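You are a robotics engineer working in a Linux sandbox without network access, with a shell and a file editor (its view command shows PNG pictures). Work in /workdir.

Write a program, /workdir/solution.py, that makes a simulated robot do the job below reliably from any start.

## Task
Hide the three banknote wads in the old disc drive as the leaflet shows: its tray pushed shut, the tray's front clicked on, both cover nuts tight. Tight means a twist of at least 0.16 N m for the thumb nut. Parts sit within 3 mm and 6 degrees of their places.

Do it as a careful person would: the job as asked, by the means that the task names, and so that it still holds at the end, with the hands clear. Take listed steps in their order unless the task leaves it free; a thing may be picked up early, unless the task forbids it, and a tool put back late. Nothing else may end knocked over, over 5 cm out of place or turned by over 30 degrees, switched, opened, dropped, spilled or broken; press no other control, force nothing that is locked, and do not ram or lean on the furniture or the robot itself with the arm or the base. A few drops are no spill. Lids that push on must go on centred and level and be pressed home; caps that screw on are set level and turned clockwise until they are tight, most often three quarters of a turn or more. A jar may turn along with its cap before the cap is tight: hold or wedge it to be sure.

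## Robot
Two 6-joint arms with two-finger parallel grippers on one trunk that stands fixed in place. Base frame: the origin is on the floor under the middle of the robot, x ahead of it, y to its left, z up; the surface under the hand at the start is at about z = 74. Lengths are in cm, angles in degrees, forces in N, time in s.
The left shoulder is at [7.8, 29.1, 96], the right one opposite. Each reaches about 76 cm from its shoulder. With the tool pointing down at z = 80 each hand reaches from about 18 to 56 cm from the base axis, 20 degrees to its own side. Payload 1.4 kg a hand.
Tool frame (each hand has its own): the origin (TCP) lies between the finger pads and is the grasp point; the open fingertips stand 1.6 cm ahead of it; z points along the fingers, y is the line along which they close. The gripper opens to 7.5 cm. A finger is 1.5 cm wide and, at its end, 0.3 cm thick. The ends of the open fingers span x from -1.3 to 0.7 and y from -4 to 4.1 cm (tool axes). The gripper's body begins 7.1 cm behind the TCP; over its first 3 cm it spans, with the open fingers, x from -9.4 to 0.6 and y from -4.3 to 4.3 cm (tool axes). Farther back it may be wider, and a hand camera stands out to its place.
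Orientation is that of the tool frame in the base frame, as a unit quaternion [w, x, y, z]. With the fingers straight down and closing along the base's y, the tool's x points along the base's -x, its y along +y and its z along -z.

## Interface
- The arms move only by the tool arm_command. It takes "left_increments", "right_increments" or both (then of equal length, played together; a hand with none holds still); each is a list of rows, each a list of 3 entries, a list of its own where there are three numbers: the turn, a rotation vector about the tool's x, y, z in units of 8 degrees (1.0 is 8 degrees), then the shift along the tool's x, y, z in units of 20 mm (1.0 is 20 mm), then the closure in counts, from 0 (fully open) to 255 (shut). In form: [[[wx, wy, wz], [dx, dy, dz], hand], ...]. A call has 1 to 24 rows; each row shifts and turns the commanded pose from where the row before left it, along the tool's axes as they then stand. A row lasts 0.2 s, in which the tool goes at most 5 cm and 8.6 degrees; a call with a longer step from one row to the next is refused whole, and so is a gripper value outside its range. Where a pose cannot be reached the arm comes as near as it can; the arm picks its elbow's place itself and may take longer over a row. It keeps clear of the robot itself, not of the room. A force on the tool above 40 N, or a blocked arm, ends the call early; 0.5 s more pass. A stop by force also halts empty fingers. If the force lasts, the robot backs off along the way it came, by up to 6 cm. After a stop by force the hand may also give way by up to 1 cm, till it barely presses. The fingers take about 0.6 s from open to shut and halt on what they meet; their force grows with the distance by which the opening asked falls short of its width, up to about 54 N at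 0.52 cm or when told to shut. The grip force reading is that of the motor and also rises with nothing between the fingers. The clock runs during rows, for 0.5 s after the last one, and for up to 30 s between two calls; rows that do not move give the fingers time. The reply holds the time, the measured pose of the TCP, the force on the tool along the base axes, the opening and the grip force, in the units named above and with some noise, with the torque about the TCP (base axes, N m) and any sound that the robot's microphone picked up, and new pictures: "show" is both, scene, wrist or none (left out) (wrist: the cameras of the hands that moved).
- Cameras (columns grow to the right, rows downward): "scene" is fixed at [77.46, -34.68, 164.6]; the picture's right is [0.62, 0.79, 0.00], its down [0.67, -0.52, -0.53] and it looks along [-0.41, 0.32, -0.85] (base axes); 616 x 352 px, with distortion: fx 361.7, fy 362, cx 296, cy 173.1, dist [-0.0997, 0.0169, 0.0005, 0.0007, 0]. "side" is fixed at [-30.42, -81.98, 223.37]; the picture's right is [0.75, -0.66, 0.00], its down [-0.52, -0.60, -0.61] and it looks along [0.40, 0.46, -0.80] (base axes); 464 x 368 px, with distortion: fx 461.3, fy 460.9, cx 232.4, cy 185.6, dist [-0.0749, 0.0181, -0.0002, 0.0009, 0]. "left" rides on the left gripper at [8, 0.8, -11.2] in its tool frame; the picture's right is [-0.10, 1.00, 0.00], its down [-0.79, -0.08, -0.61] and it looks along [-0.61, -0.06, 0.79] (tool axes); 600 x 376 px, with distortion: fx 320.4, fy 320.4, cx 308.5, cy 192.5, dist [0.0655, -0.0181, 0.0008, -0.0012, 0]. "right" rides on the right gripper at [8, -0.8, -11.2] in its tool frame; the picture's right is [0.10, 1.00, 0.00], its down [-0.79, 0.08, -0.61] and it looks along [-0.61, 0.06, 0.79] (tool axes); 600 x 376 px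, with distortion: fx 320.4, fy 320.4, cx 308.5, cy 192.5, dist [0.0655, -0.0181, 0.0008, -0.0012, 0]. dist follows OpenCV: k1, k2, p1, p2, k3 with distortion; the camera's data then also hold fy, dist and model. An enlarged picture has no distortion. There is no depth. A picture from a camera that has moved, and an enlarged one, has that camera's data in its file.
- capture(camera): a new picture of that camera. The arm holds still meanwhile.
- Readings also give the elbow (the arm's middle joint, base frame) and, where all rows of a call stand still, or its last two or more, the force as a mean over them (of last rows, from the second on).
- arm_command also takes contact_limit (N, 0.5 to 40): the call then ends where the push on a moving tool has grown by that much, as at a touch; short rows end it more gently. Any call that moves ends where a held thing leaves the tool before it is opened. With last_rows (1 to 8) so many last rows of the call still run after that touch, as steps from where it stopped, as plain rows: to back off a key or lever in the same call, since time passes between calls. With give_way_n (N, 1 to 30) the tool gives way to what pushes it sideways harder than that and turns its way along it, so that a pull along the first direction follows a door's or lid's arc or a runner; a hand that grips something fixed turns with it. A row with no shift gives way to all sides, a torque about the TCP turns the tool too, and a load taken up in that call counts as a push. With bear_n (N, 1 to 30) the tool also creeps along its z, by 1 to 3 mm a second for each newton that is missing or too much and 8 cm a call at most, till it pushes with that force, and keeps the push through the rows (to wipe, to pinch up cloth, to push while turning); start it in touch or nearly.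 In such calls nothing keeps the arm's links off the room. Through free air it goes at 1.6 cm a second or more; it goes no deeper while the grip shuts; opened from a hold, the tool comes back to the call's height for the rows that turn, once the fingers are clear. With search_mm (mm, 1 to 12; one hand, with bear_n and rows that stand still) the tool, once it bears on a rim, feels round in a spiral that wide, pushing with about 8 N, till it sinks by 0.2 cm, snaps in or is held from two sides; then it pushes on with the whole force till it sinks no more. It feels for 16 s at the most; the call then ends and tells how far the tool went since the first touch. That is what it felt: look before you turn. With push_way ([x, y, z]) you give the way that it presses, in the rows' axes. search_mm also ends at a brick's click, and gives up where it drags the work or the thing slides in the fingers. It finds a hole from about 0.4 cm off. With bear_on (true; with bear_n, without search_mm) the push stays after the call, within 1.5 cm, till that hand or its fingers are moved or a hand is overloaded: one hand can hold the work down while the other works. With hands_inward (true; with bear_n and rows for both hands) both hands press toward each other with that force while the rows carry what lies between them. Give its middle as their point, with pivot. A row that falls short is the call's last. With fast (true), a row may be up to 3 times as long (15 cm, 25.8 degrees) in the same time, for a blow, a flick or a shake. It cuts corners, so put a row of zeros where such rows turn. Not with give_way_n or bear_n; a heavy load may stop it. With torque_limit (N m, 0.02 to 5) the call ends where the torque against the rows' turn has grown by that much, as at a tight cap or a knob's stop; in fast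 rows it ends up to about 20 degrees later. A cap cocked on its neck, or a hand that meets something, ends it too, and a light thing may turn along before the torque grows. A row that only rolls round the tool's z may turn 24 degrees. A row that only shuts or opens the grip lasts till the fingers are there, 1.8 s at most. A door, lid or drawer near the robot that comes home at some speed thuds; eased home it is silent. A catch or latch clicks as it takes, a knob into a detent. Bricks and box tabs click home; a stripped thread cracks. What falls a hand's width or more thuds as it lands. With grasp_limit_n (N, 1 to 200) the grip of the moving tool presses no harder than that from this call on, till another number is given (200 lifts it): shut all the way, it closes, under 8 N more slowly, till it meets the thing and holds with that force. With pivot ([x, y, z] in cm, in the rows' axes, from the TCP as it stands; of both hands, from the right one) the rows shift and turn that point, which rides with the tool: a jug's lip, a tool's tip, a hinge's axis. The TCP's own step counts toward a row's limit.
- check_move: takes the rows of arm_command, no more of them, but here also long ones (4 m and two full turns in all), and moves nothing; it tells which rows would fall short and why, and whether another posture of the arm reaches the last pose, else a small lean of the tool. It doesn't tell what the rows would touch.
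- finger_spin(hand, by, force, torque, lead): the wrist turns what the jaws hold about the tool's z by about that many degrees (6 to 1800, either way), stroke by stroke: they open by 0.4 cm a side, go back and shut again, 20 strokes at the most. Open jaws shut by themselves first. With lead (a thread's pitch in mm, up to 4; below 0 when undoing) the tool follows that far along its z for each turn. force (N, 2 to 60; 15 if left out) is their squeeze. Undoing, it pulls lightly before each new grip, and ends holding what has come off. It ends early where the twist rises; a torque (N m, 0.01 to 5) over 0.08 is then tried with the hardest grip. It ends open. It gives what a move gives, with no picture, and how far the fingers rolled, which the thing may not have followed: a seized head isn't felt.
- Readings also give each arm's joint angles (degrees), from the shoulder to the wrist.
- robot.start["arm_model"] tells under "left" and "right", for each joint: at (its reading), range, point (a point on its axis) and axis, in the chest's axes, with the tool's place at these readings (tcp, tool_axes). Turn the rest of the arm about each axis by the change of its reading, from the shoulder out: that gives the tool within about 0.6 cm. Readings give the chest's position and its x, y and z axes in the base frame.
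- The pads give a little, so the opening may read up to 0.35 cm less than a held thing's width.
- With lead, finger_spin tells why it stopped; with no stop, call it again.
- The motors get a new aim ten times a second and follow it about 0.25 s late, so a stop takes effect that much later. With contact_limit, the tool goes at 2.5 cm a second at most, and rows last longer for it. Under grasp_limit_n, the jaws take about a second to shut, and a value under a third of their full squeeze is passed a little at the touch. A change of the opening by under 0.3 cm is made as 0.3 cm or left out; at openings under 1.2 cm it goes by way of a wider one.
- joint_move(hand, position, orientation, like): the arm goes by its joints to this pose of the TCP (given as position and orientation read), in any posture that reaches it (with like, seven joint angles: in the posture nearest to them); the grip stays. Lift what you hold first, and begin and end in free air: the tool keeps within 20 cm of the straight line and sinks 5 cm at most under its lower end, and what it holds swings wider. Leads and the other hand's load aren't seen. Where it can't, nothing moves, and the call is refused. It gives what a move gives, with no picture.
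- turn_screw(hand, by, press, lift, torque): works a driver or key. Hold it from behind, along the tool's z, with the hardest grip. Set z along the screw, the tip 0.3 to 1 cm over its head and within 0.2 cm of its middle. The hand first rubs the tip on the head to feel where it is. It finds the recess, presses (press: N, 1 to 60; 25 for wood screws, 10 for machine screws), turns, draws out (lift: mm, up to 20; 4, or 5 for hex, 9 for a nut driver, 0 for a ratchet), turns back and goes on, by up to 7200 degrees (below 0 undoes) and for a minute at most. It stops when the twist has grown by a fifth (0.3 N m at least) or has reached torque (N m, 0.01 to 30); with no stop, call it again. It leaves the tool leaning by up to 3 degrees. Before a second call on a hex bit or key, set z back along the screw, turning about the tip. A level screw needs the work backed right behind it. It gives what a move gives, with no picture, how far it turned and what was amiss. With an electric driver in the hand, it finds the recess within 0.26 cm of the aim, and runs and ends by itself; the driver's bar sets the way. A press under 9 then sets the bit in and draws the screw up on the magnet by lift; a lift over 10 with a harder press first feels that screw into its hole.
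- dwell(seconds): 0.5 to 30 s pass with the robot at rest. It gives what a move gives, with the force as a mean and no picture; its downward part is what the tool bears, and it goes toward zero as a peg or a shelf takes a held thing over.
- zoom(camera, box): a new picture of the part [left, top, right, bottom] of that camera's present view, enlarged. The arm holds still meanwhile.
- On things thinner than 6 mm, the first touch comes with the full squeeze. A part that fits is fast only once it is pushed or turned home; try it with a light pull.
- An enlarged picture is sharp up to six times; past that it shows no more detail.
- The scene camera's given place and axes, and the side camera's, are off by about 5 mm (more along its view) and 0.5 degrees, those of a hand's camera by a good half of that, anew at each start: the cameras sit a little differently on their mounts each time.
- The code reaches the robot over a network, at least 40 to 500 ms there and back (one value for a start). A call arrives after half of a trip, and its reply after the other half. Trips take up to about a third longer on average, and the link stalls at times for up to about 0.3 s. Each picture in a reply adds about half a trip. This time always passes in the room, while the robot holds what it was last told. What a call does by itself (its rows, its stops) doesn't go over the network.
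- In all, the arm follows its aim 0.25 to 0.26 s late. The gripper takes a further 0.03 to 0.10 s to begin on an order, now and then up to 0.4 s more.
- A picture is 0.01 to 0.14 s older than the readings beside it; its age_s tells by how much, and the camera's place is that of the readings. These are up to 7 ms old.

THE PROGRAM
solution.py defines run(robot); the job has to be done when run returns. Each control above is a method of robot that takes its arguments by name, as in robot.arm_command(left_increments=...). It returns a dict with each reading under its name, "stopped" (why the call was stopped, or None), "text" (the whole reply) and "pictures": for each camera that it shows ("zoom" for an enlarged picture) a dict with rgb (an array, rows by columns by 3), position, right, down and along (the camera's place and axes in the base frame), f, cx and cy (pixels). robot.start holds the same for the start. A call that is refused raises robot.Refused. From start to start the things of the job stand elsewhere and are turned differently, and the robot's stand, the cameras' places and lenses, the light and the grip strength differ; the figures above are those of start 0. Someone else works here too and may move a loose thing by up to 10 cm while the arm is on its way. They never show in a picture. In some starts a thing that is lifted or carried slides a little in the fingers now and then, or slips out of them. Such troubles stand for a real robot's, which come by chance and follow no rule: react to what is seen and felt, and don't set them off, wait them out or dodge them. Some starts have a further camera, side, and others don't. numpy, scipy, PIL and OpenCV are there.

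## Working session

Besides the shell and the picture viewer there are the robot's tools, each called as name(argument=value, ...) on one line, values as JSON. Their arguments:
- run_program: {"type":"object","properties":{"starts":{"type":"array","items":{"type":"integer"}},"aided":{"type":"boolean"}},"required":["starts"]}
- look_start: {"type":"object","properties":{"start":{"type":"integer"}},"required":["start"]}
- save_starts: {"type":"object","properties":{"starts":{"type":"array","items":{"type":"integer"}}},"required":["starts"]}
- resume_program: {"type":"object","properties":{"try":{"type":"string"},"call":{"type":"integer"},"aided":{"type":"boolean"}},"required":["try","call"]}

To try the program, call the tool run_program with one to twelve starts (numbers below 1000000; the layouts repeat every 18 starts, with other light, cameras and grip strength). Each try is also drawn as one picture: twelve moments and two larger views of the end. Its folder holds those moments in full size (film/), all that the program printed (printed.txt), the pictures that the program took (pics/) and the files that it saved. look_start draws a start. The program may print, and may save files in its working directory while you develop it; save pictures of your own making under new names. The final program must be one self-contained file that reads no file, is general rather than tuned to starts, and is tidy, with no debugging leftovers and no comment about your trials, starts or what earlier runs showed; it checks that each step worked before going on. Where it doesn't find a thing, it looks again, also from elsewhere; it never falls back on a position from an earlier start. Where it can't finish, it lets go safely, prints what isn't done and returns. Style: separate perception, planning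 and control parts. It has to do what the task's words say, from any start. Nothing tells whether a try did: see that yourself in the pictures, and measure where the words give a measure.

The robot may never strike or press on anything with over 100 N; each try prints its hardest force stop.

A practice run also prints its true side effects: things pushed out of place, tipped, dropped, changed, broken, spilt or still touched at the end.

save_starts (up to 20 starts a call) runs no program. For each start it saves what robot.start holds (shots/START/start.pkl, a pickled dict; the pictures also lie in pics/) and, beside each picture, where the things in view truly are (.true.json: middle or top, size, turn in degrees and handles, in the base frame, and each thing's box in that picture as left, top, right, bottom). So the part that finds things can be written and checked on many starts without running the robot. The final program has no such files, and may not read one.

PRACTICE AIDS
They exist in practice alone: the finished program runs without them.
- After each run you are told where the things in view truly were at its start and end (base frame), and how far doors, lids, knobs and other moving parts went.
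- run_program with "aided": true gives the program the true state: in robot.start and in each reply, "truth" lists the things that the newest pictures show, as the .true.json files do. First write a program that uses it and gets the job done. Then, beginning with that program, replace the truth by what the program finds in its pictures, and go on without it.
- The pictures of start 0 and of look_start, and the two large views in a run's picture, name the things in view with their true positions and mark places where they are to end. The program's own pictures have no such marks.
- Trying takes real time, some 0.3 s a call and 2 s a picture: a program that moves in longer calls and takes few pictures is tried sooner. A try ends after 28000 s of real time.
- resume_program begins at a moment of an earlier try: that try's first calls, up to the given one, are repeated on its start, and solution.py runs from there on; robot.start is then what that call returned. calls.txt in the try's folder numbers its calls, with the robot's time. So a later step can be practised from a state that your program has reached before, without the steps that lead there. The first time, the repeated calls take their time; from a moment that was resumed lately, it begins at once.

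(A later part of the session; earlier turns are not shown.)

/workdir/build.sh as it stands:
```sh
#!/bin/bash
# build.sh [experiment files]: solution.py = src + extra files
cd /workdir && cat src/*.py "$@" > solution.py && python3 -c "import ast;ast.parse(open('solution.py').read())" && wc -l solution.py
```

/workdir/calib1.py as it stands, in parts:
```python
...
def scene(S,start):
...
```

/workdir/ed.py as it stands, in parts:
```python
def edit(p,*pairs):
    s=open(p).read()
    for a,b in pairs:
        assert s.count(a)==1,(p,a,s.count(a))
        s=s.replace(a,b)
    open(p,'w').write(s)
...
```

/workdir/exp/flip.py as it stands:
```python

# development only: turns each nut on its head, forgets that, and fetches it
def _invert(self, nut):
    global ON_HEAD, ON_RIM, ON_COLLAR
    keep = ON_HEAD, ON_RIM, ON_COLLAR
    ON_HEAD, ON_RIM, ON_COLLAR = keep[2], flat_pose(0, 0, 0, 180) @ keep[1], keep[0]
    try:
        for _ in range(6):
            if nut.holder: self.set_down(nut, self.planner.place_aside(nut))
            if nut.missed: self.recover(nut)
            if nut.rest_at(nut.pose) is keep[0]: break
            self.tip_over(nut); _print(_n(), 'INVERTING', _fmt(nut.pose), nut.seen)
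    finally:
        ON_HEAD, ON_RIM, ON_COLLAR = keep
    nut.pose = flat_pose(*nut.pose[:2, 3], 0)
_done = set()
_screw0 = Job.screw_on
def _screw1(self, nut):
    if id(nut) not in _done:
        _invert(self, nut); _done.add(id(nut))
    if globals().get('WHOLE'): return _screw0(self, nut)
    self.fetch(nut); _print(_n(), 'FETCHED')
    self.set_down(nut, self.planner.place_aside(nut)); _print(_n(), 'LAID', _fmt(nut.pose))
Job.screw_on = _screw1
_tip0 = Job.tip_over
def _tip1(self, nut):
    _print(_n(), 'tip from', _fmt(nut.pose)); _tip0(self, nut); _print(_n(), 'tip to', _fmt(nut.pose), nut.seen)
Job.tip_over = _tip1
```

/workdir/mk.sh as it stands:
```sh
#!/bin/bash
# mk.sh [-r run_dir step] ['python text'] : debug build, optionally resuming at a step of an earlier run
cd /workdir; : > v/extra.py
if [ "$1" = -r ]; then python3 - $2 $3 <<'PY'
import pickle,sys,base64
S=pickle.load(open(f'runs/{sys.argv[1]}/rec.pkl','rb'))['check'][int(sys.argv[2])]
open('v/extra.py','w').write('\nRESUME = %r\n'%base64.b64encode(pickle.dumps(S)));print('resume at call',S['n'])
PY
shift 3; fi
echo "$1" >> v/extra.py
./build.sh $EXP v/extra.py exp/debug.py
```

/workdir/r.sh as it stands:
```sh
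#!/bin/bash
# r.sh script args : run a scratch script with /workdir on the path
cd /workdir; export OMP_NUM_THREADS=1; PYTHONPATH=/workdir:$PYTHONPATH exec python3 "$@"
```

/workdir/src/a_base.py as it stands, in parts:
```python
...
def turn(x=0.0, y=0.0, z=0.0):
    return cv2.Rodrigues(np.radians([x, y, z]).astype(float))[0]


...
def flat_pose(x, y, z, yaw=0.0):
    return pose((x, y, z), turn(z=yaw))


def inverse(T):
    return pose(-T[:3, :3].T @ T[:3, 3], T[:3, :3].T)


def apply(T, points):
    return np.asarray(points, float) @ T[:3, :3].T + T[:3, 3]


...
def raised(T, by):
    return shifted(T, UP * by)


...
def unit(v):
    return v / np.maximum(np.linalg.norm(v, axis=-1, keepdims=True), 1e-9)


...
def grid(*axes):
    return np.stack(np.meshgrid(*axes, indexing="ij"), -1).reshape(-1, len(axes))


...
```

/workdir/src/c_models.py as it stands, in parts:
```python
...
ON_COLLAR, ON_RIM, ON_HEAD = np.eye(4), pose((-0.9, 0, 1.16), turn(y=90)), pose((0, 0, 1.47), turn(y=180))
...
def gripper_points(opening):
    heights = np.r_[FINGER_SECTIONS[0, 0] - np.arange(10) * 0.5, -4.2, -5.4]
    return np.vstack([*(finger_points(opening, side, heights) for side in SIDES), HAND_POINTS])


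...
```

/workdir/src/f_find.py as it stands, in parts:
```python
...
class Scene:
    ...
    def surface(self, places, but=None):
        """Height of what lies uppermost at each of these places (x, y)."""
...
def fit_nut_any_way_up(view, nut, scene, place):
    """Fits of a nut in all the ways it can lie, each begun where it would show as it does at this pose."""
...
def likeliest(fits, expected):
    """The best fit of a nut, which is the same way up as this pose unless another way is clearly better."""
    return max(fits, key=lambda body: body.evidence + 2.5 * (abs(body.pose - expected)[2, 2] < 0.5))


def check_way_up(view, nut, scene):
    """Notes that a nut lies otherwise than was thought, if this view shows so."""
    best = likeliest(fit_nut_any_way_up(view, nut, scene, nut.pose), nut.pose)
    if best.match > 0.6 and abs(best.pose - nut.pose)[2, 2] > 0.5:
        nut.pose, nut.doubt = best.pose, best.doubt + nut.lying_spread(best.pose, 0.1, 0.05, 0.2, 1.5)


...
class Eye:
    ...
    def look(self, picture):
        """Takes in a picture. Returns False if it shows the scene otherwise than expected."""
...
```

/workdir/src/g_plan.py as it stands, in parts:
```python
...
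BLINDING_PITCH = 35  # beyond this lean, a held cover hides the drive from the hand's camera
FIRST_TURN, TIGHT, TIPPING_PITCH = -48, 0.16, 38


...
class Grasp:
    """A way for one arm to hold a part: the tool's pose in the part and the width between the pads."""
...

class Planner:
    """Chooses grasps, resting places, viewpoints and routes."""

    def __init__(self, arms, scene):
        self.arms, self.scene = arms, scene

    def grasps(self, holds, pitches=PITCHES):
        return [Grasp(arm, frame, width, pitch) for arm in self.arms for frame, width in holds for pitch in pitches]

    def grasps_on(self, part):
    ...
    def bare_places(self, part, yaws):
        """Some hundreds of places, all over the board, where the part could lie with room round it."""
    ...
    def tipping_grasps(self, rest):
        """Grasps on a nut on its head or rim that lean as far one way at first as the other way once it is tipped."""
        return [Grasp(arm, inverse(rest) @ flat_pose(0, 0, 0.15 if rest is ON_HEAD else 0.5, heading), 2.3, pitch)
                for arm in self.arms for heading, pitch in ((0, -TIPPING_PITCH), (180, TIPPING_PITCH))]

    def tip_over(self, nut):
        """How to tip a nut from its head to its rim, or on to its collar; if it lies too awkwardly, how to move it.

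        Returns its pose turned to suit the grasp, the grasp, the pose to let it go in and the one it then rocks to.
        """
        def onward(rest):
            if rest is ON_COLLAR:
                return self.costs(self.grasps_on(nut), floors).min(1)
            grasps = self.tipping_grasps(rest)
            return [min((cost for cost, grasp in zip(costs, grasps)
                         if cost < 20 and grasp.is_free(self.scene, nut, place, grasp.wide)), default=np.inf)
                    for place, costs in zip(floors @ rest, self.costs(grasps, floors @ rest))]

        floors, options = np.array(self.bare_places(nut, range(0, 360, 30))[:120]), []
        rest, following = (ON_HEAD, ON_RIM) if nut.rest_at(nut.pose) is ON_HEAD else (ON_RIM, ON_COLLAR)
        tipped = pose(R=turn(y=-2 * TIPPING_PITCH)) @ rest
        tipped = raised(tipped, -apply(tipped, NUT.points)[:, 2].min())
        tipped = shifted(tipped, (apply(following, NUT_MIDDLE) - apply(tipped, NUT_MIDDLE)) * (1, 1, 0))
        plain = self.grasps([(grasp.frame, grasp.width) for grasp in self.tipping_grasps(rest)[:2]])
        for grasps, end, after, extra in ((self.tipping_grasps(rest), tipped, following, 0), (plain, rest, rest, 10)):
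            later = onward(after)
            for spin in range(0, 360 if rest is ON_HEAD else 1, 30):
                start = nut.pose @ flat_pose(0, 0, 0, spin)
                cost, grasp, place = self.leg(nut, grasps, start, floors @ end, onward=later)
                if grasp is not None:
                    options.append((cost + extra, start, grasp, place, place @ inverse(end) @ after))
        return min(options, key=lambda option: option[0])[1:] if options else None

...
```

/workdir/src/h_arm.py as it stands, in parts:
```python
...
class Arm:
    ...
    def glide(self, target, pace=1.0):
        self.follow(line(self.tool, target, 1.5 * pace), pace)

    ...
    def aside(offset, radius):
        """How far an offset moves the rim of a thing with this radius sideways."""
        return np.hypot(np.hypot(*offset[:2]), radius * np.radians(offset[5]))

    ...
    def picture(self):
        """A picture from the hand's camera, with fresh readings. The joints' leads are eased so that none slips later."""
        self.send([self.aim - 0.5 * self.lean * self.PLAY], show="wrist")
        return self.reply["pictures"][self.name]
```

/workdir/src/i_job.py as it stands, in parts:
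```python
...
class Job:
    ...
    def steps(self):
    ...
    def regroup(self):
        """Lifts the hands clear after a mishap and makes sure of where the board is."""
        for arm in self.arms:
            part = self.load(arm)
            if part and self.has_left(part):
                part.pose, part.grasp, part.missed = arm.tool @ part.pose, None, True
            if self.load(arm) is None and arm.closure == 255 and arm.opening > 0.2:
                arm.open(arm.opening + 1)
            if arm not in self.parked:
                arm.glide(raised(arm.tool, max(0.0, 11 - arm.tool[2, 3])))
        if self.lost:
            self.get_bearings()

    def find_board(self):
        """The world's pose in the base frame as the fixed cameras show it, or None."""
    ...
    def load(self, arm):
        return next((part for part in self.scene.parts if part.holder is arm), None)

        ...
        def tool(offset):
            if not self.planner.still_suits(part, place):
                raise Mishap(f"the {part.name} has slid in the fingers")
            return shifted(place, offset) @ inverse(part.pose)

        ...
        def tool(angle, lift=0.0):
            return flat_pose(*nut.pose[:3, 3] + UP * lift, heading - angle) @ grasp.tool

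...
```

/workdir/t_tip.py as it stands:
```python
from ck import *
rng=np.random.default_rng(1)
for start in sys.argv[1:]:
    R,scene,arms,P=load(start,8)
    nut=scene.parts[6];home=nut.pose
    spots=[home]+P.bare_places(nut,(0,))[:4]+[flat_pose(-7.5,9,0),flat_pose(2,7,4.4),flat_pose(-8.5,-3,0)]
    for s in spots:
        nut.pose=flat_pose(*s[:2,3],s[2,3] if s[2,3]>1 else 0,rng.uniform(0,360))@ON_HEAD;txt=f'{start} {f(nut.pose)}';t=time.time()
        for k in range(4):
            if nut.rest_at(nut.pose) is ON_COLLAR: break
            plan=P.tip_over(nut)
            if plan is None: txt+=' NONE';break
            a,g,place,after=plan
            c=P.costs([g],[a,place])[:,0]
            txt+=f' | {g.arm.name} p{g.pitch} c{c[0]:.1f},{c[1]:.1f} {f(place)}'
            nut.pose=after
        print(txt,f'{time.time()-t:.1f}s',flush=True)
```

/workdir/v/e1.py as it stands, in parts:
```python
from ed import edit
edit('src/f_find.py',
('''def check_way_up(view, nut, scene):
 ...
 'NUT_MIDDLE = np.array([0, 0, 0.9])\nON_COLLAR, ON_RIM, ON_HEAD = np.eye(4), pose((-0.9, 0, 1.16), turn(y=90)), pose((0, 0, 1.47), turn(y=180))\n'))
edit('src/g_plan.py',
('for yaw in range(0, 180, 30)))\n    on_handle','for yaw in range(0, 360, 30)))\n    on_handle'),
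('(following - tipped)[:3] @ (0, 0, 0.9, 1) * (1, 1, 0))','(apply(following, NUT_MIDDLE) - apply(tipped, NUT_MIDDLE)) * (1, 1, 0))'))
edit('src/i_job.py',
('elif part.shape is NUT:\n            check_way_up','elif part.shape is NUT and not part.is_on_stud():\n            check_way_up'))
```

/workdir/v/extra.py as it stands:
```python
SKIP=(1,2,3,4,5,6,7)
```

View /workdir/v/a.png

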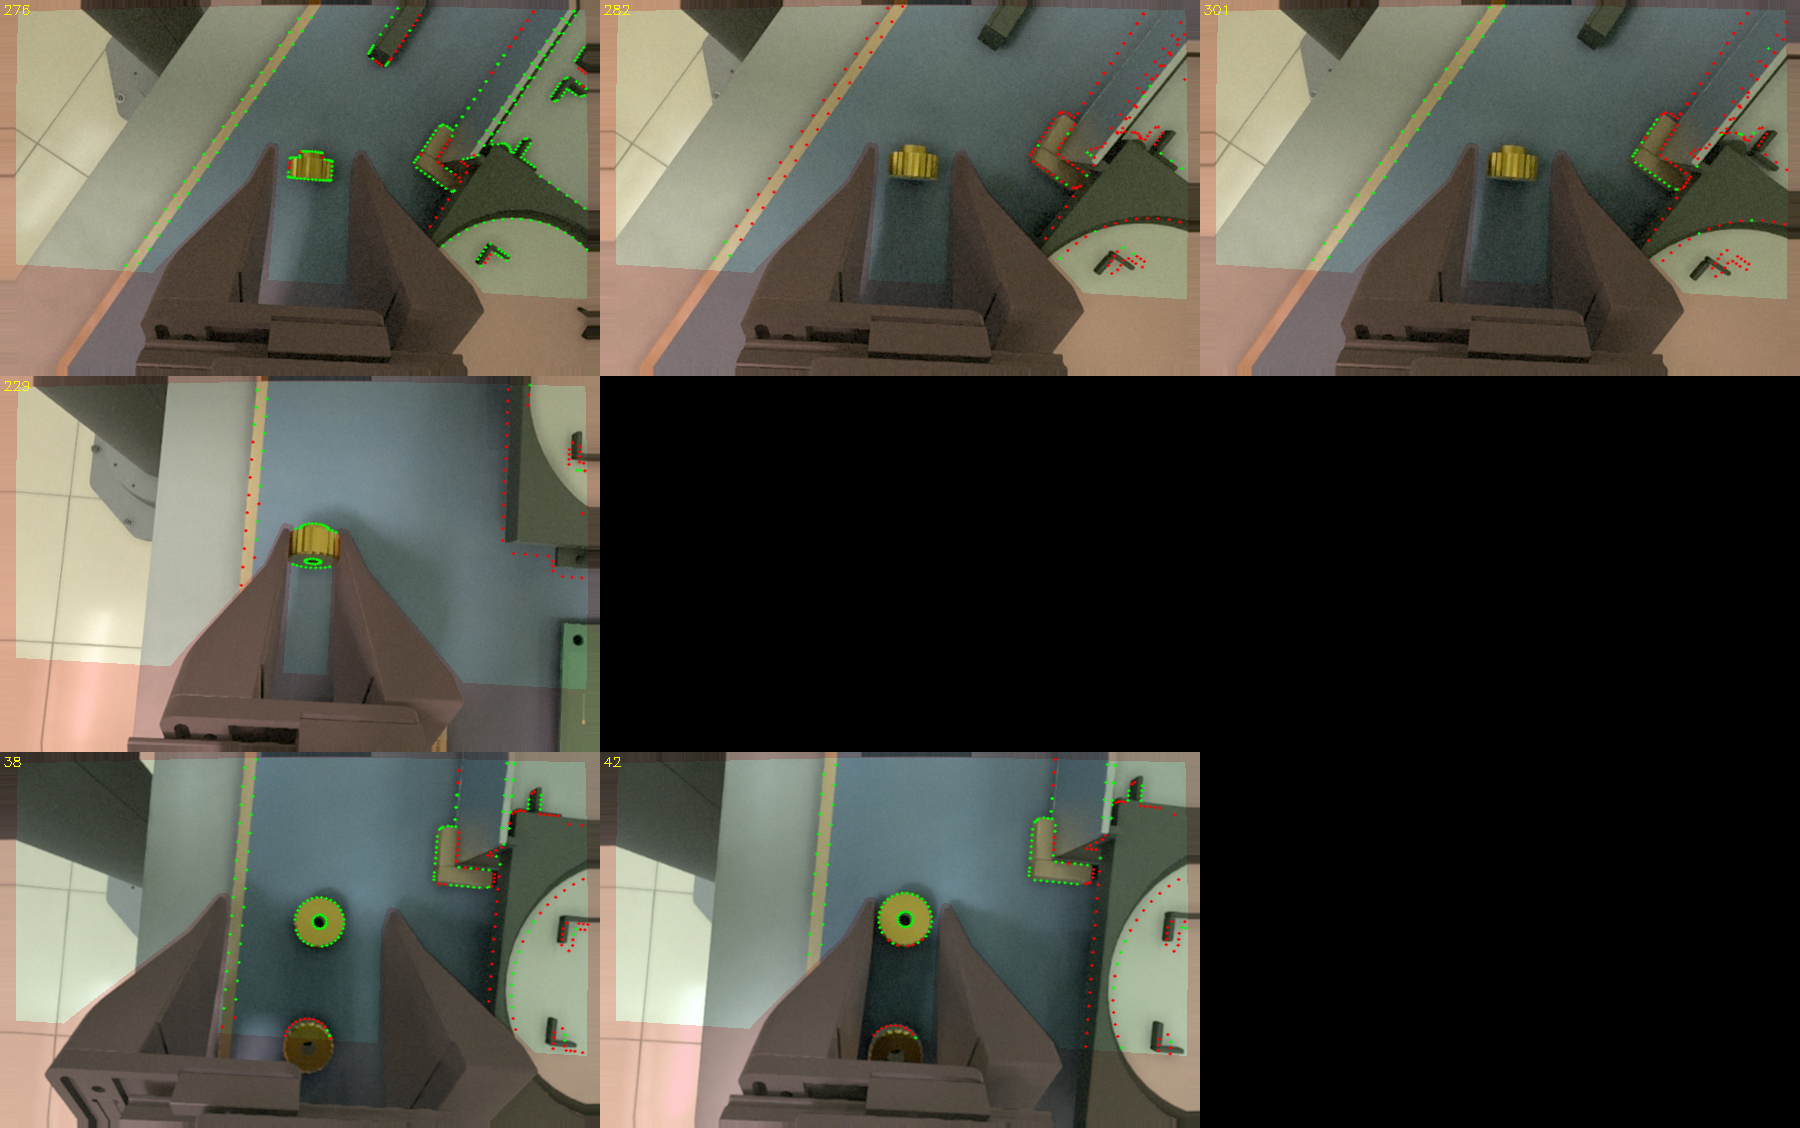

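```bash
cd /workdir && cat > v/e2.py <<'EOF'
from ed import edit
edit('src/g_plan.py',
('FIRST_TURN, TIGHT, TIPPING_PITCH = -48, 0.16, 38\n','TIPPING_PITCHES = (-28, 43)\nFIRST_TURN, TIGHT = -48, 0.16\n'),
('''class Planner:
''','''class TippingGrasp(Grasp):
    """A grasp that leans so far that the hand has to keep off whatever lies beneath it."""

    def is_free(self, scene, part, place, opening):
        points = apply(place @ self.tool, gripper_points(opening))
        points = points[np.linalg.norm(points[:, :2] - place[:2, 3], axis=1) > 4.5]
        points = (points[:, None] + grid(steps(1.5, 1.5), steps(1.5, 1.5), [-0.3])).reshape(-1, 3)
        return super().is_free(scene, part, place, opening) and (points[:, 2] > scene.surface(points[:, :2], part)).all()


class Planner:
'''),
('''        """Grasps on a nut on its head or rim that lean as far one way at first as the other way once it is tipped."""
        return [Grasp(arm, inverse(rest) @ flat_pose(0, 0, 0.15 if rest is ON_HEAD else 0.5, heading), 2.3, pitch)
                for arm in self.arms for heading, pitch in ((0, -TIPPING_PITCH), (180, TIPPING_PITCH))]
''','''        """Grasps on a nut on its head or rim that lean far one way at first and far the other way once it is tipped."""
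        return [TippingGrasp(arm, inverse(rest) @ flat_pose(0, 0, 0.15 if rest is ON_HEAD else 0.5, heading), 2.3, pitch)
                for arm in self.arms for heading, pitch in zip((0, 180), TIPPING_PITCHES)]
'''),
('''        floors, options = np.array(self.bare_places(nut, range(0, 360, 30))[:120]), []
''','''        floors, options = np.array(self.bare_places(nut, range(0, 360, 30))[:120]), []
        floors = floors[np.linalg.norm((floors - nut.pose)[:, :2, 3], axis=1) > 2]
'''),
('turn(y=-2 * TIPPING_PITCH)','turn(y=-np.ptp(TIPPING_PITCHES))'))
edit('src/f_find.py',
('''    """Notes that a nut lies otherwise than was thought, if this view shows so."""
    best = likeliest(fit_nut_any_way_up(view, nut, scene, nut.pose), nut.pose)
    if best.match > 0.6 and abs(best.pose - nut.pose)[2, 2] > 0.5:
''','''    """Notes that a nut lies otherwise than was thought, if this view shows so. Its collar shows only from aside."""
    best = likeliest(fit_nut_any_way_up(view, nut, scene, nut.pose), nut.pose)
    if best.match > 0.6 and abs(best.pose - nut.pose)[2, 2] > 0.5 and unit((view.camera - nut.pose)[:3, 3])[2] < 0.95:
'''))
edit('src/i_job.py',
('''                arm.glide(raised(arm.tool, max(0.0, 11 - arm.tool[2, 3])))
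        if self.lost:
''','''                arm.glide(raised(arm.tool, max(0.0, 11 - arm.tool[2, 3])))
            if self.lost and self.load(arm):
                self.lost = not self.eyes[arm].look(arm.picture()) or self.eyes[arm].match < 0.5
        if self.lost:
'''))
EOF
./r.sh v/e2.py; grep -n "def steps" -A6 src/a_base.py; sed -i 's/flat_pose(-7.5,9,0),//' t_tip.py; (./r.sh t_tip.py 042_start110 043_start115 > v/o1.txt 2>&1 &  ./r.sh t_tip.py 043_start119 043_start121 > v/o2.txt 2>&1; wait); cat v/o1.txt v/o2.txt
```

```text
122:def steps(reach, step):
123-    count = int(np.ceil(reach / step))
124-    return np.arange(-count, count + 1) * step
042_start110 [-14.08 -13.55 1.47 y-175.7 t180.0] | right p-28 c1.0,1.0 [-11.43 -12.26 1.55 y-60.0 t109.0] | right p-28 c1.0,1.0 [-9.00 -38.71 0.20 y-90.0 t19.0] 9.2s
042_start110 [-1.00 19.00 1.47 y-17.8 t180.0] | left p-28 c1.0,1.0 [-11.74 24.57 1.55 y30.0 t109.0] | left p-28 c1.0,1.0 [4.75 25.15 0.20 y-30.0 t19.0] 8.3s
042_start110 [-13.00 1.00 1.47 y51.9 t180.0] | left p-28 c1.0,1.0 [-11.74 24.57 1.55 y30.0 t109.0] | left p-28 c1.0,1.0 [4.75 25.15 0.20 y-30.0 t19.0] 8.5s
042_start110 [-3.00 21.00 1.47 y-18.5 t180.0] | left p-28 c1.0,1.0 [-11.74 24.57 1.55 y30.0 t109.0] | left p-28 c1.0,1.0 [4.75 25.15 0.20 y-30.0 t19.0] 8.2s
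042_start110 [3.00 -17.00 1.47 y112.3 t180.0] | right p-28 c1.0,1.0 [-11.43 -12.26 1.55 y-60.0 t109.0] | right p-28 c1.0,1.0 [-9.00 -38.71 0.20 y-90.0 t19.0] 8.3s
042_start110 [2.00 7.00 5.87 y152.4 t180.0] | right p-28 c1.0,1.0 [-11.43 -12.26 1.55 y-60.0 t109.0] | right p-28 c1.0,1.0 [-9.00 -38.71 0.20 y-90.0 t19.0] 8.0s
042_start110 [-8.50 -3.00 1.47 y-62.0 t180.0] | right p43 c2.4,2.4 [-9.00 -38.15 1.55 y-90.0 t109.0] | right p-28 c1.0,1.0 [-11.15 -12.75 0.20 y-60.0 t19.0] 19.0s
043_start115 [-14.01 -13.49 1.47 y147.3 t180.0] | right p-28 c1.7,1.0 [-5.43 -16.26 1.55 y-60.0 t109.0] | right p-28 c1.0,1.0 [5.00 -21.29 0.20 y90.0 t19.0] 8.6s
043_start115 [-1.00 19.00 1.47 y-162.1 t180.0] | left p-28 c1.0,1.0 [-5.43 29.74 1.55 y-60.0 t109.0] | left p-28 c1.0,1.0 [4.75 19.15 0.20 y-30.0 t19.0] 8.4s
043_start115 [-13.00 1.00 1.47 y9.9 t180.0] | left p-28 c1.0,1.0 [-5.43 29.74 1.55 y-60.0 t109.0] | left p-28 c1.0,1.0 [4.75 19.15 0.20 y-30.0 t19.0] 8.7s
043_start115 [-3.00 21.00 1.47 y-88.7 t180.0] | left p-28 c1.0,1.0 [-5.43 29.74 1.55 y-60.0 t109.0] | left p-28 c1.0,1.0 [4.75 19.15 0.20 y-30.0 t19.0] 8.1s
043_start115 [3.00 -17.00 1.47 y-166.3 t180.0] | right p-28 c1.0,1.0 [-5.43 -16.26 1.55 y-60.0 t109.0] | right p-28 c1.0,1.0 [5.00 -21.29 0.20 y90.0 t19.0] 8.6s
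043_start115 [2.00 7.00 5.87 y118.7 t180.0] | left p-28 c1.0,1.0 [-5.43 29.74 1.55 y-60.0 t109.0] | left p-28 c1.0,1.0 [4.75 19.15 0.20 y-30.0 t19.0] 7.8s
043_start115 [-8.50 -3.00 1.47 y-76.2 t180.0] NONE 22.6s
043_start119 [-14.05 -13.51 1.47 y-175.7 t180.0] | right p-28 c1.0,1.0 [-5.43 -16.26 1.55 y-60.0 t109.0] | right p-28 c1.0,1.0 [-1.25 15.15 0.20 y-30.0 t19.0] 9.8s
043_start119 [-1.00 19.00 1.47 y-17.8 t180.0] | left p-28 c1.0,1.0 [-5.43 30.26 1.55 y60.0 t109.0] | left p-28 c1.0,1.0 [-11.15 13.25 0.20 y-60.0 t19.0] 8.2s
043_start119 [-13.00 1.00 1.47 y51.9 t180.0] | right p-28 c1.0,1.0 [-5.43 -16.26 1.55 y-60.0 t109.0] | right p-28 c1.0,1.0 [-1.25 15.15 0.20 y-30.0 t19.0] 8.8s
043_start119 [-3.00 21.00 1.47 y-18.5 t180.0] | left p-28 c1.0,1.0 [-5.43 30.26 1.55 y60.0 t109.0] | left p-28 c1.0,1.0 [-11.15 13.25 0.20 y-60.0 t19.0] 7.9s
043_start119 [3.00 -17.00 1.47 y112.3 t180.0] | right p-28 c1.0,1.0 [-5.43 -16.26 1.55 y-60.0 t109.0] | right p-28 c1.0,1.0 [-1.25 15.15 0.20 y-30.0 t19.0] 8.6s
043_start119 [2.00 7.00 5.87 y152.4 t180.0] | right p-28 c1.0,1.0 [-5.43 -16.26 1.55 y-60.0 t109.0] | right p-28 c1.0,1.0 [-1.25 15.15 0.20 y-30.0 t19.0] 8.5s
043_start119 [-8.50 -3.00 1.47 y-62.0 t180.0] | right p43 c3.7,2.5 [-15.00 -1.85 1.55 y90.0 t109.0] | right p-28 c1.0,1.0 [-1.25 15.15 0.20 y-30.0 t19.0] 17.8s
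043_start121 [-14.00 -13.59 1.47 y147.3 t180.0] | right p-28 c1.0,1.0 [-7.43 -16.26 1.55 y-60.0 t109.0] | right p-28 c1.0,1.0 [-15.00 4.71 0.20 y90.0 t19.0] 7.5s
043_start121 [-1.00 17.00 1.47 y-162.1 t180.0] | left p-28 c1.3,1.0 [-13.43 20.26 1.55 y60.0 t109.0] | left p-28 c1.0,1.0 [-3.00 30.71 0.20 y90.0 t19.0] 7.7s
043_start121 [-13.00 1.00 1.47 y9.9 t180.0] | left p-28 c1.0,1.0 [-11.43 30.26 1.55 y60.0 t109.0] | left p-28 c1.0,1.0 [-9.15 23.25 0.20 y-60.0 t19.0] 7.9s
043_start121 [-11.00 23.00 1.47 y-88.7 t180.0] | left p-28 c1.0,1.0 [-11.43 30.26 1.55 y60.0 t109.0] | left p-28 c1.0,1.0 [-9.15 23.25 0.20 y-60.0 t19.0] 7.5s
043_start121 [3.00 21.00 1.47 y-166.3 t180.0] | left p-28 c1.0,1.0 [-13.43 20.26 1.55 y60.0 t109.0] | left p-28 c1.0,1.0 [-3.00 30.71 0.20 y90.0 t19.0] 7.5s
043_start121 [2.00 7.00 5.87 y118.7 t180.0] | left p-28 c1.3,1.0 [-11.43 30.26 1.55 y60.0 t109.0] | left p-28 c1.0,1.0 [-9.15 23.25 0.20 y-60.0 t19.0] 7.6s
043_start121 [-8.50 -3.00 1.47 y-76.2 t180.0] NONE 16.3s
```

```bash
cd /workdir && EXP=exp/flip.py ./mk.sh 'WHOLE=1'
```

```text
2520 solution.py
```

run_program(starts=[110,115,117,121,122,124])

```text
start 110: the program ran to its end; ended at 1972 s after 1171 calls; force stops 0; side effects: none; picture: runs/045_start110/film.png
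truly, at the start (base frame, cm): green banknote wad middle [36.3, 25.0, 75.3], turned -73.0 degrees; green banknote wad middle [34.2, 15.5, 75.3], turned 95.0 degrees; dummy circuit card middle [52.3, -40.5, 76.1], turned -90.0 degrees; slim banknote wad middle [37.3, -40.0, 75.8], turned -90.0 degrees; drive cover middle [50.3, 18.1, 76.1], turned -90.0 degrees; tray front middle [34.2, -7.0, 75.6], turned 180.0 degrees; thumb nut middle [34.3, -20.5, 75.5], turned -90.0 degrees; thumb nut middle [34.3, -26.5, 75.5], turned -90.0 degrees; old drive tray middle [48.3, -22.8, 78.0], slid to 12.5 (shut 0.0, open 12.5); blue parts board middle [44.8, -10.0, 74.8], turned -90.0 degrees; old disc drive middle [48.3, -7.0, 77.3], turned -90.0 degrees; disc drive leaflet middle [71.8, -13.1, 87.3], turned -91.0 degrees
truly, at the end (base frame, cm): green banknote wad middle [48.4, -4.3, 75.6], turned -89.0 degrees; green banknote wad middle [48.3, -11.4, 75.6], turned -90.0 degrees; dummy circuit card middle [48.3, -7.5, 76.9], turned -90.0 degrees; slim banknote wad middle [48.4, -10.0, 78.1], turned -90.0 degrees; drive cover middle [48.4, -6.9, 79.1], turned -90.0 degrees; tray front middle [48.3, -17.7, 78.3], turned -90.0 degrees; thumb nut middle [43.2, 1.8, 79.9], turned -134.0 degrees; thumb nut middle [53.6, 1.7, 79.9], turned -134.0 degrees; old drive tray middle [48.3, -10.3, 78.0], slid to 0.0 (shut 0.0, open 12.5)
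truly, parts that move: old drive tray slides from 0 (shut) to 125 (open) mm: 125 at the start, -0 to 125 on the way, 0 at the end
381 snap
443 tip from [-14.07 -13.57 -0.02 y-0.0 t0.0]
472 tip to [-15.23 -0.66 1.12 y-90.6 t90.0] True
472 INVERTING [-15.23 -0.66 1.12 y-90.6 t90.0] True
472 tip from [-15.23 -0.66 1.12 y-90.6 t90.0]
502 tip to [-11.11 4.93 1.48 y0.0 t180.0] True
502 INVERTING [-11.11 4.93 1.48 y0.0 t180.0] True
527 Starting over: stopped in row 7 (left hand): the held thing left the tool; the commanded pose is now the measured one
537 tip from [-10.94 4.99 1.47 y0.0 t180.0]
570 tip to [-5.66 29.90 1.14 y60.4 t90.0] True
570 tip from [-5.66 29.90 1.14 y60.4 t90.0]
603 tip to [-10.85 13.16 0.00 y-60.0 t0.0] True
799 tip from [-14.06 -19.61 -0.01 y0.0 t0.1]
825 tip to [-6.80 -21.32 1.15 y120.1 t90.0] True
825 INVERTING [-6.80 -21.32 1.15 y120.1 t90.0] True
825 tip from [-6.80 -21.32 1.15 y120.1 t90.0]
851 tip to [-2.86 -17.19 1.48 y30.0 t180.0] True
851 INVERTING [-2.86 -17.19 1.48 y30.0 t180.0] True
855 tip from [-2.68 -16.89 1.47 y-0.0 t180.0]
882 tip to [-7.92 -20.02 1.15 y-60.0 t90.0] True
882 tip from [-7.92 -20.02 1.15 y-60.0 t90.0]
908 tip to [4.80 -21.27 0.01 y0.0 t0.0] True
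924 Starting over: stopped in row 15 (right hand): the held thing left the tool; the commanded pose is now the measured one
1171 end 1171 cpu 224 MB 337

start 115: the program ran to its end; ended at 1962 s after 1152 calls; force stops 0; side effects: none; picture: runs/045_start115/film.png
truly, at the start (base frame, cm): green banknote wad middle [30.6, 28.5, 75.3], turned -90.0 degrees; green banknote wad middle [30.6, 19.5, 75.3], turned -90.0 degrees; dummy circuit card middle [47.3, -35.5, 76.1], turned -90.0 degrees; slim banknote wad middle [32.3, -35.0, 75.8], turned -90.0 degrees; drive cover middle [45.3, 23.1, 76.1], turned -90.0 degrees; tray front middle [27.5, -3.4, 75.4], turned -86.0 degrees; thumb nut middle [29.3, -15.5, 75.5], turned -90.0 degrees; thumb nut middle [29.3, -21.5, 75.5], turned -90.0 degrees; old drive tray middle [43.3, -17.8, 78.0], slid to 12.5 (shut 0.0, open 12.5); blue parts board middle [39.8, -5.0, 74.8], turned -90.0 degrees; old disc drive middle [43.3, -2.0, 77.3], turned -90.0 degrees; disc drive leaflet middle [69.1, -12.2, 87.3], turned -96.0 degrees
truly, at the end (base frame, cm): green banknote wad middle [43.3, 0.7, 75.6], turned -91.0 degrees; green banknote wad middle [43.3, -6.3, 75.6], turned -90.0 degrees; dummy circuit card middle [43.3, -2.5, 76.9], turned -90.0 degrees; slim banknote wad middle [43.3, -5.0, 78.1], turned -90.0 degrees; drive cover middle [43.3, -1.8, 79.1], turned -90.0 degrees; tray front middle [43.3, -12.6, 78.3], turned -90.0 degrees; thumb nut middle [38.0, 6.8, 79.9], turned 17.0 degrees; thumb nut middle [48.4, 6.8, 79.9], turned 79.0 degrees
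truly, parts that move: old drive tray slides from 0 (shut) to 125 (open) mm: 125 at the start, -0 to 125 on the way, 0 at the end
445 snap
506 tip from [-14.02 -13.49 0.02 y0.0 t0.1]
537 tip to [-5.05 -17.56 1.13 y120.8 t90.0] True
537 INVERTING [-5.05 -17.56 1.13 y120.8 t90.0] True
537 tip from [-5.05 -17.56 1.13 y120.8 t90.0]
565 tip to [-4.87 -21.05 1.49 y60.0 t180.0] True
565 INVERTING [-4.87 -21.05 1.49 y60.0 t180.0] True
569 tip from [-4.81 -20.97 1.47 y-0.0 t180.0]
596 tip to [-7.88 -27.90 1.16 y60.9 t90.0] True
596 tip from [-7.88 -27.90 1.16 y60.9 t90.0]
624 tip to [-5.06 -21.30 0.00 y60.0 t0.0] True
836 tip from [-14.01 -19.54 0.02 y-0.0 t0.2]
866 tip to [-6.89 -21.44 1.14 y120.0 t90.0] True
866 INVERTING [-6.89 -21.44 1.14 y120.0 t90.0] True
866 tip from [-6.89 -21.44 1.14 y120.0 t90.0]
894 tip to [5.03 -19.18 1.48 y30.0 t180.0] True
894 INVERTING [5.03 -19.18 1.48 y30.0 t180.0] True
897 tip from [5.08 -19.15 1.47 y-0.0 t180.0]
924 tip to [-7.53 -19.82 1.14 y-60.3 t90.0] True
924 tip from [-7.53 -19.82 1.14 y-60.3 t90.0]
950 tip to [4.94 -20.93 0.02 y0.0 t0.0] True
1152 end 1152 cpu 213 MB 335

start 117: the program ran to its end; ended at 1682 s after 1068 calls; force stops 0; side effects: none; picture: runs/045_start117/film.png
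truly, at the start (base frame, cm): green banknote wad middle [35.6, 28.5, 75.3], turned -90.0 degrees; green banknote wad middle [35.6, 19.5, 75.3], turned -90.0 degrees; dummy circuit card middle [52.3, -35.5, 76.1], turned -90.0 degrees; slim banknote wad middle [37.3, -35.0, 75.8], turned -90.0 degrees; drive cover middle [50.3, 23.1, 76.1], turned -90.0 degrees; tray front middle [34.2, -2.0, 75.6], turned -180.0 degrees; thumb nut middle [34.3, -15.5, 75.5], turned -90.0 degrees; thumb nut middle [32.7, -21.1, 75.5], turned -90.0 degrees; old drive tray middle [48.3, -17.8, 78.0], slid to 12.5 (shut 0.0, open 12.5); blue parts board middle [44.8, -5.0, 74.8], turned -90.0 degrees; old disc drive middle [48.3, -2.0, 77.3], turned -90.0 degrees
truly, at the end (base frame, cm): green banknote wad middle [48.4, 0.6, 75.6], turned -91.0 degrees; green banknote wad middle [48.4, -6.5, 75.6], turned -90.0 degrees; dummy circuit card middle [48.4, -2.6, 76.9], turned -91.0 degrees; slim banknote wad middle [48.4, -5.1, 78.1], turned -91.0 degrees; drive cover middle [48.4, -1.9, 79.1], turned -90.0 degrees; tray front middle [48.3, -12.7, 78.3], turned -90.0 degrees; thumb nut middle [43.2, 6.7, 79.9], turned -34.0 degrees; thumb nut middle [53.6, 6.7, 79.9], turned 114.0 degrees
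truly, parts that move: old drive tray slides from 0 (shut) to 125 (open) mm: 125 at the start, -0 to 125 on the way, 0 at the end
325 snap
393 tip from [-14.06 -13.53 -0.03 y0.0 t0.0]
420 tip to [-10.73 -23.25 1.13 y115.7 t90.0] True
420 INVERTING [-10.73 -23.25 1.13 y115.7 t90.0] True
420 tip from [-10.73 -23.25 1.13 y115.7 t90.0]
450 tip to [-14.73 4.81 1.48 y90.0 t180.0] True
450 INVERTING [-14.73 4.81 1.48 y90.0 t180.0] True
456 tip from [-14.74 5.05 1.47 y-0.0 t180.0]
484 tip to [-12.24 10.04 1.15 y-121.0 t90.0] True
484 tip from [-12.24 10.04 1.15 y-121.0 t90.0]
511 tip to [2.86 23.02 0.01 y-30.0 t0.0] True
696 tip from [-15.65 -19.16 -0.02 y0.0 t0.1]
730 tip to [-6.82 -21.25 1.14 y120.7 t90.0] True
730 INVERTING [-6.82 -21.25 1.14 y120.7 t90.0] True
730 tip from [-6.82 -21.25 1.14 y120.7 t90.0]
773 tip to [5.02 -19.10 1.48 y30.0 t180.0] True
773 INVERTING [5.02 -19.10 1.48 y30.0 t180.0] True
776 tip from [5.12 -18.95 1.47 y-0.0 t180.0]
813 tip to [-7.84 -19.97 1.14 y-58.9 t90.0] True
813 tip from [-7.84 -19.97 1.14 y-58.9 t90.0]
839 tip to [4.94 -20.81 0.01 y-0.0 t0.0] True
1068 end 1068 cpu 213 MB 323

start 121: the program ran to its end; ended at 1978 s after 1054 calls; force stops 0; side effects: none; picture: runs/045_start121/film.png
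truly, at the start (base frame, cm): green banknote wad middle [38.7, 35.1, 75.3], turned 30.0 degrees; green banknote wad middle [38.8, 23.1, 75.3], turned -10.0 degrees; dummy circuit card middle [57.3, -30.5, 76.1], turned -90.0 degrees; slim banknote wad middle [42.3, -30.0, 75.8], turned -90.0 degrees; drive cover middle [55.3, 28.2, 76.1], turned -90.0 degrees; tray front middle [39.1, 3.0, 75.6], turned -180.0 degrees; thumb nut middle [39.3, -10.5, 75.5], turned -90.0 degrees; thumb nut middle [37.8, -18.1, 75.5], turned 55.0 degrees; old disc drive middle [53.3, 3.0, 77.3], turned -90.0 degrees; blue parts board middle [49.8, 0.0, 74.8], turned -90.0 degrees; old drive tray middle [53.3, -12.8, 78.0], slid to 12.5 (shut 0.0, open 12.5)
truly, at the end (base frame, cm): green banknote wad middle [53.4, 5.7, 75.6], turned -90.0 degrees; green banknote wad middle [53.3, -1.4, 75.6], turned -90.0 degrees; dummy circuit card middle [53.3, 2.4, 76.9], turned -90.0 degrees; slim banknote wad middle [53.4, -0.1, 78.1], turned -91.0 degrees; drive cover middle [53.3, 3.2, 79.1], turned -90.0 degrees; tray front middle [53.3, -7.7, 78.3], turned -91.0 degrees; thumb nut middle [48.2, 11.7, 79.9], turned 100.0 degrees; thumb nut middle [58.6, 11.7, 79.9], turned 98.0 degrees
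truly, parts that move: old drive tray slides from 0 (shut) to 125 (open) mm: 125 at the start, -0 to 125 on the way, 0 at the end
311 snap
361 tip from [-16.16 -11.52 0.00 y-0.0 t0.0]
391 tip to [-9.16 -26.74 1.14 y-90.4 t90.0] True
391 INVERTING [-9.16 -26.74 1.14 y-90.4 t90.0] True
391 tip from [-9.16 -26.74 1.14 y-90.4 t90.0]
420 tip to [-15.09 4.62 1.46 y90.0 t180.0] True
420 INVERTING [-15.09 4.62 1.46 y90.0 t180.0] True
605 tip from [-15.51 -21.17 0.00 y-0.0 t0.0]
636 tip to [-10.95 -26.58 1.15 y-90.1 t90.0] True
636 INVERTING [-10.95 -26.58 1.15 y-90.1 t90.0] True
636 tip from [-10.95 -26.58 1.15 y-90.1 t90.0]
666 tip to [-2.98 -17.04 1.48 y30.0 t180.0] True
666 INVERTING [-2.98 -17.04 1.48 y30.0 t180.0] True
672 tip from [-2.82 -17.02 1.47 y-0.0 t180.0]
701 tip to [-7.89 -20.02 1.15 y-58.7 t90.0] True
701 tip from [-7.89 -20.02 1.15 y-58.7 t90.0]
729 tip to [-2.94 -17.15 0.01 y30.0 t0.0] True
1054 end 1054 cpu 217 MB 403

start 122: the program ran to its end; ended at 213 s after 91 calls; force stops 0; side effects: none; picture: runs/045_start122/film.png
truly, at the start (base frame, cm): green banknote wad middle [40.6, 33.5, 75.3], turned -90.0 degrees; green banknote wad middle [41.8, 22.5, 75.3], turned 52.0 degrees; dummy circuit card middle [57.3, -30.5, 76.1], turned -90.0 degrees; slim banknote wad middle [42.3, -30.0, 75.8], turned -90.0 degrees; drive cover middle [55.3, 28.1, 76.1], turned -90.0 degrees; tray front middle [39.8, 4.9, 75.4], turned -7.0 degrees; thumb nut middle [39.3, -10.5, 75.5], turned -90.0 degrees; thumb nut middle [40.4, -18.3, 75.5], turned -76.0 degrees; old disc drive middle [53.3, 3.0, 77.3], turned -90.0 degrees; blue parts board middle [49.8, 0.0, 74.8], turned -90.0 degrees; old drive tray middle [53.3, -12.8, 78.0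], slid to 12.5 (shut 0.0, open 12.5)
truly, at the end (base frame, cm): green banknote wad middle [42.0, 25.9, 75.3], turned -91.0 degrees; green banknote wad middle [53.2, -1.5, 75.6], turned -90.0 degrees; dummy circuit card middle [57.3, -30.5, 76.1], turned -90.0 degrees; slim banknote wad middle [42.3, -30.0, 75.8], turned -90.0 degrees; drive cover middle [55.3, 28.1, 76.1], turned -90.0 degrees; tray front middle [39.8, 4.9, 75.4], turned -7.0 degrees; thumb nut middle [39.3, -10.5, 75.5], turned -90.0 degrees; thumb nut middle [40.4, -18.3, 75.5], turned -76.0 degrees
truly, parts that move: old drive tray slides from 0 (shut) to 125 (open) mm: 125 at the start, 125 to 125 on the way, 125 at the end
90 Stopped: no hand can bring the thick wad to its place. Not done: second thick wad into its pocket; circuit card onto its posts; tray pushed shut; slim wad into the tray; tray front clicked on; cover on; first nut tight; second nut tight
91 end 91 cpu 80 MB 235

start 124: the program ran to its end; ended at 1789 s after 1124 calls; force stops 0; side effects: none; picture: runs/045_start124/film.png
truly, at the start (base frame, cm): green banknote wad middle [40.6, 28.5, 75.3], turned -90.0 degrees; green banknote wad middle [40.6, 19.5, 75.3], turned -90.0 degrees; dummy circuit card middle [57.3, -35.5, 76.1], turned -90.0 degrees; slim banknote wad middle [42.3, -35.0, 75.8], turned -90.0 degrees; drive cover middle [55.3, 23.2, 76.1], turned -90.0 degrees; tray front middle [39.2, -2.0, 75.6], turned -180.0 degrees; thumb nut middle [39.3, -15.5, 75.5], turned -90.0 degrees; thumb nut middle [39.4, -20.4, 75.5], turned -93.0 degrees; blue parts board middle [49.8, -5.0, 74.8], turned -90.0 degrees; old drive tray middle [53.3, -17.8, 78.0], slid to 12.5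 (shut 0.0, open 12.5); old disc drive middle [53.3, -2.0, 77.3], turned -90.0 degrees
truly, at the end (base frame, cm): green banknote wad middle [53.3, 0.7, 75.6], turned -91.0 degrees; green banknote wad middle [53.2, -6.4, 75.6], turned -90.0 degrees; dummy circuit card middle [53.3, -2.6, 76.9], turned -90.0 degrees; slim banknote wad middle [53.2, -5.1, 78.1], turned -90.0 degrees; drive cover middle [53.3, -1.8, 79.1], turned -90.0 degrees; tray front middle [53.3, -12.6, 78.3], turned -90.0 degrees; thumb nut middle [58.5, 6.8, 79.9], turned 38.0 degrees; thumb nut middle [48.1, 6.8, 79.9], turned -24.0 degrees
truly, parts that move: old drive tray slides from 0 (shut) to 125 (open) mm: 125 at the start, -0 to 125 on the way, 0 at the end
380 snap
430 tip from [-13.94 -18.46 -0.01 y-0.0 t0.0]
460 tip to [-10.82 -24.60 1.15 y-89.7 t90.0] True
460 INVERTING [-10.82 -24.60 1.15 y-89.7 t90.0] True
460 tip from [-10.82 -24.60 1.15 y-89.7 t90.0]
488 tip to [-14.87 4.72 1.48 y90.0 t180.0] True
488 INVERTING [-14.87 4.72 1.48 y90.0 t180.0] True
678 tip from [-14.06 -13.48 -0.02 y0.0 t0.1]
708 tip to [-10.62 -26.61 1.15 y-89.5 t90.0] True
708 INVERTING [-10.62 -26.61 1.15 y-89.5 t90.0] True
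708 tip from [-10.62 -26.61 1.15 y-89.5 t90.0]
735 tip to [-3.09 -17.08 1.48 y30.0 t180.0] True
735 INVERTING [-3.09 -17.08 1.48 y30.0 t180.0] True
741 tip from [-2.98 -17.05 1.47 y-0.0 t180.0]
771 tip to [-13.30 9.95 1.16 y58.0 t90.0] True
771 tip from [-13.30 9.95 1.16 y58.0 t90.0]
789 Starting over: stopped in row 13 (left hand): the held thing left the tool; the commanded pose is now the measured one
795 tip from [-14.38 16.97 1.47 y-0.0 t180.0]
824 tip to [-9.77 29.82 1.15 y59.8 t90.0] True
824 tip from [-9.77 29.82 1.15 y59.8 t90.0]
852 tip to [-13.17 16.83 0.01 y60.0 t0.0] True
1124 end 1124 cpu 227 MB 359
```

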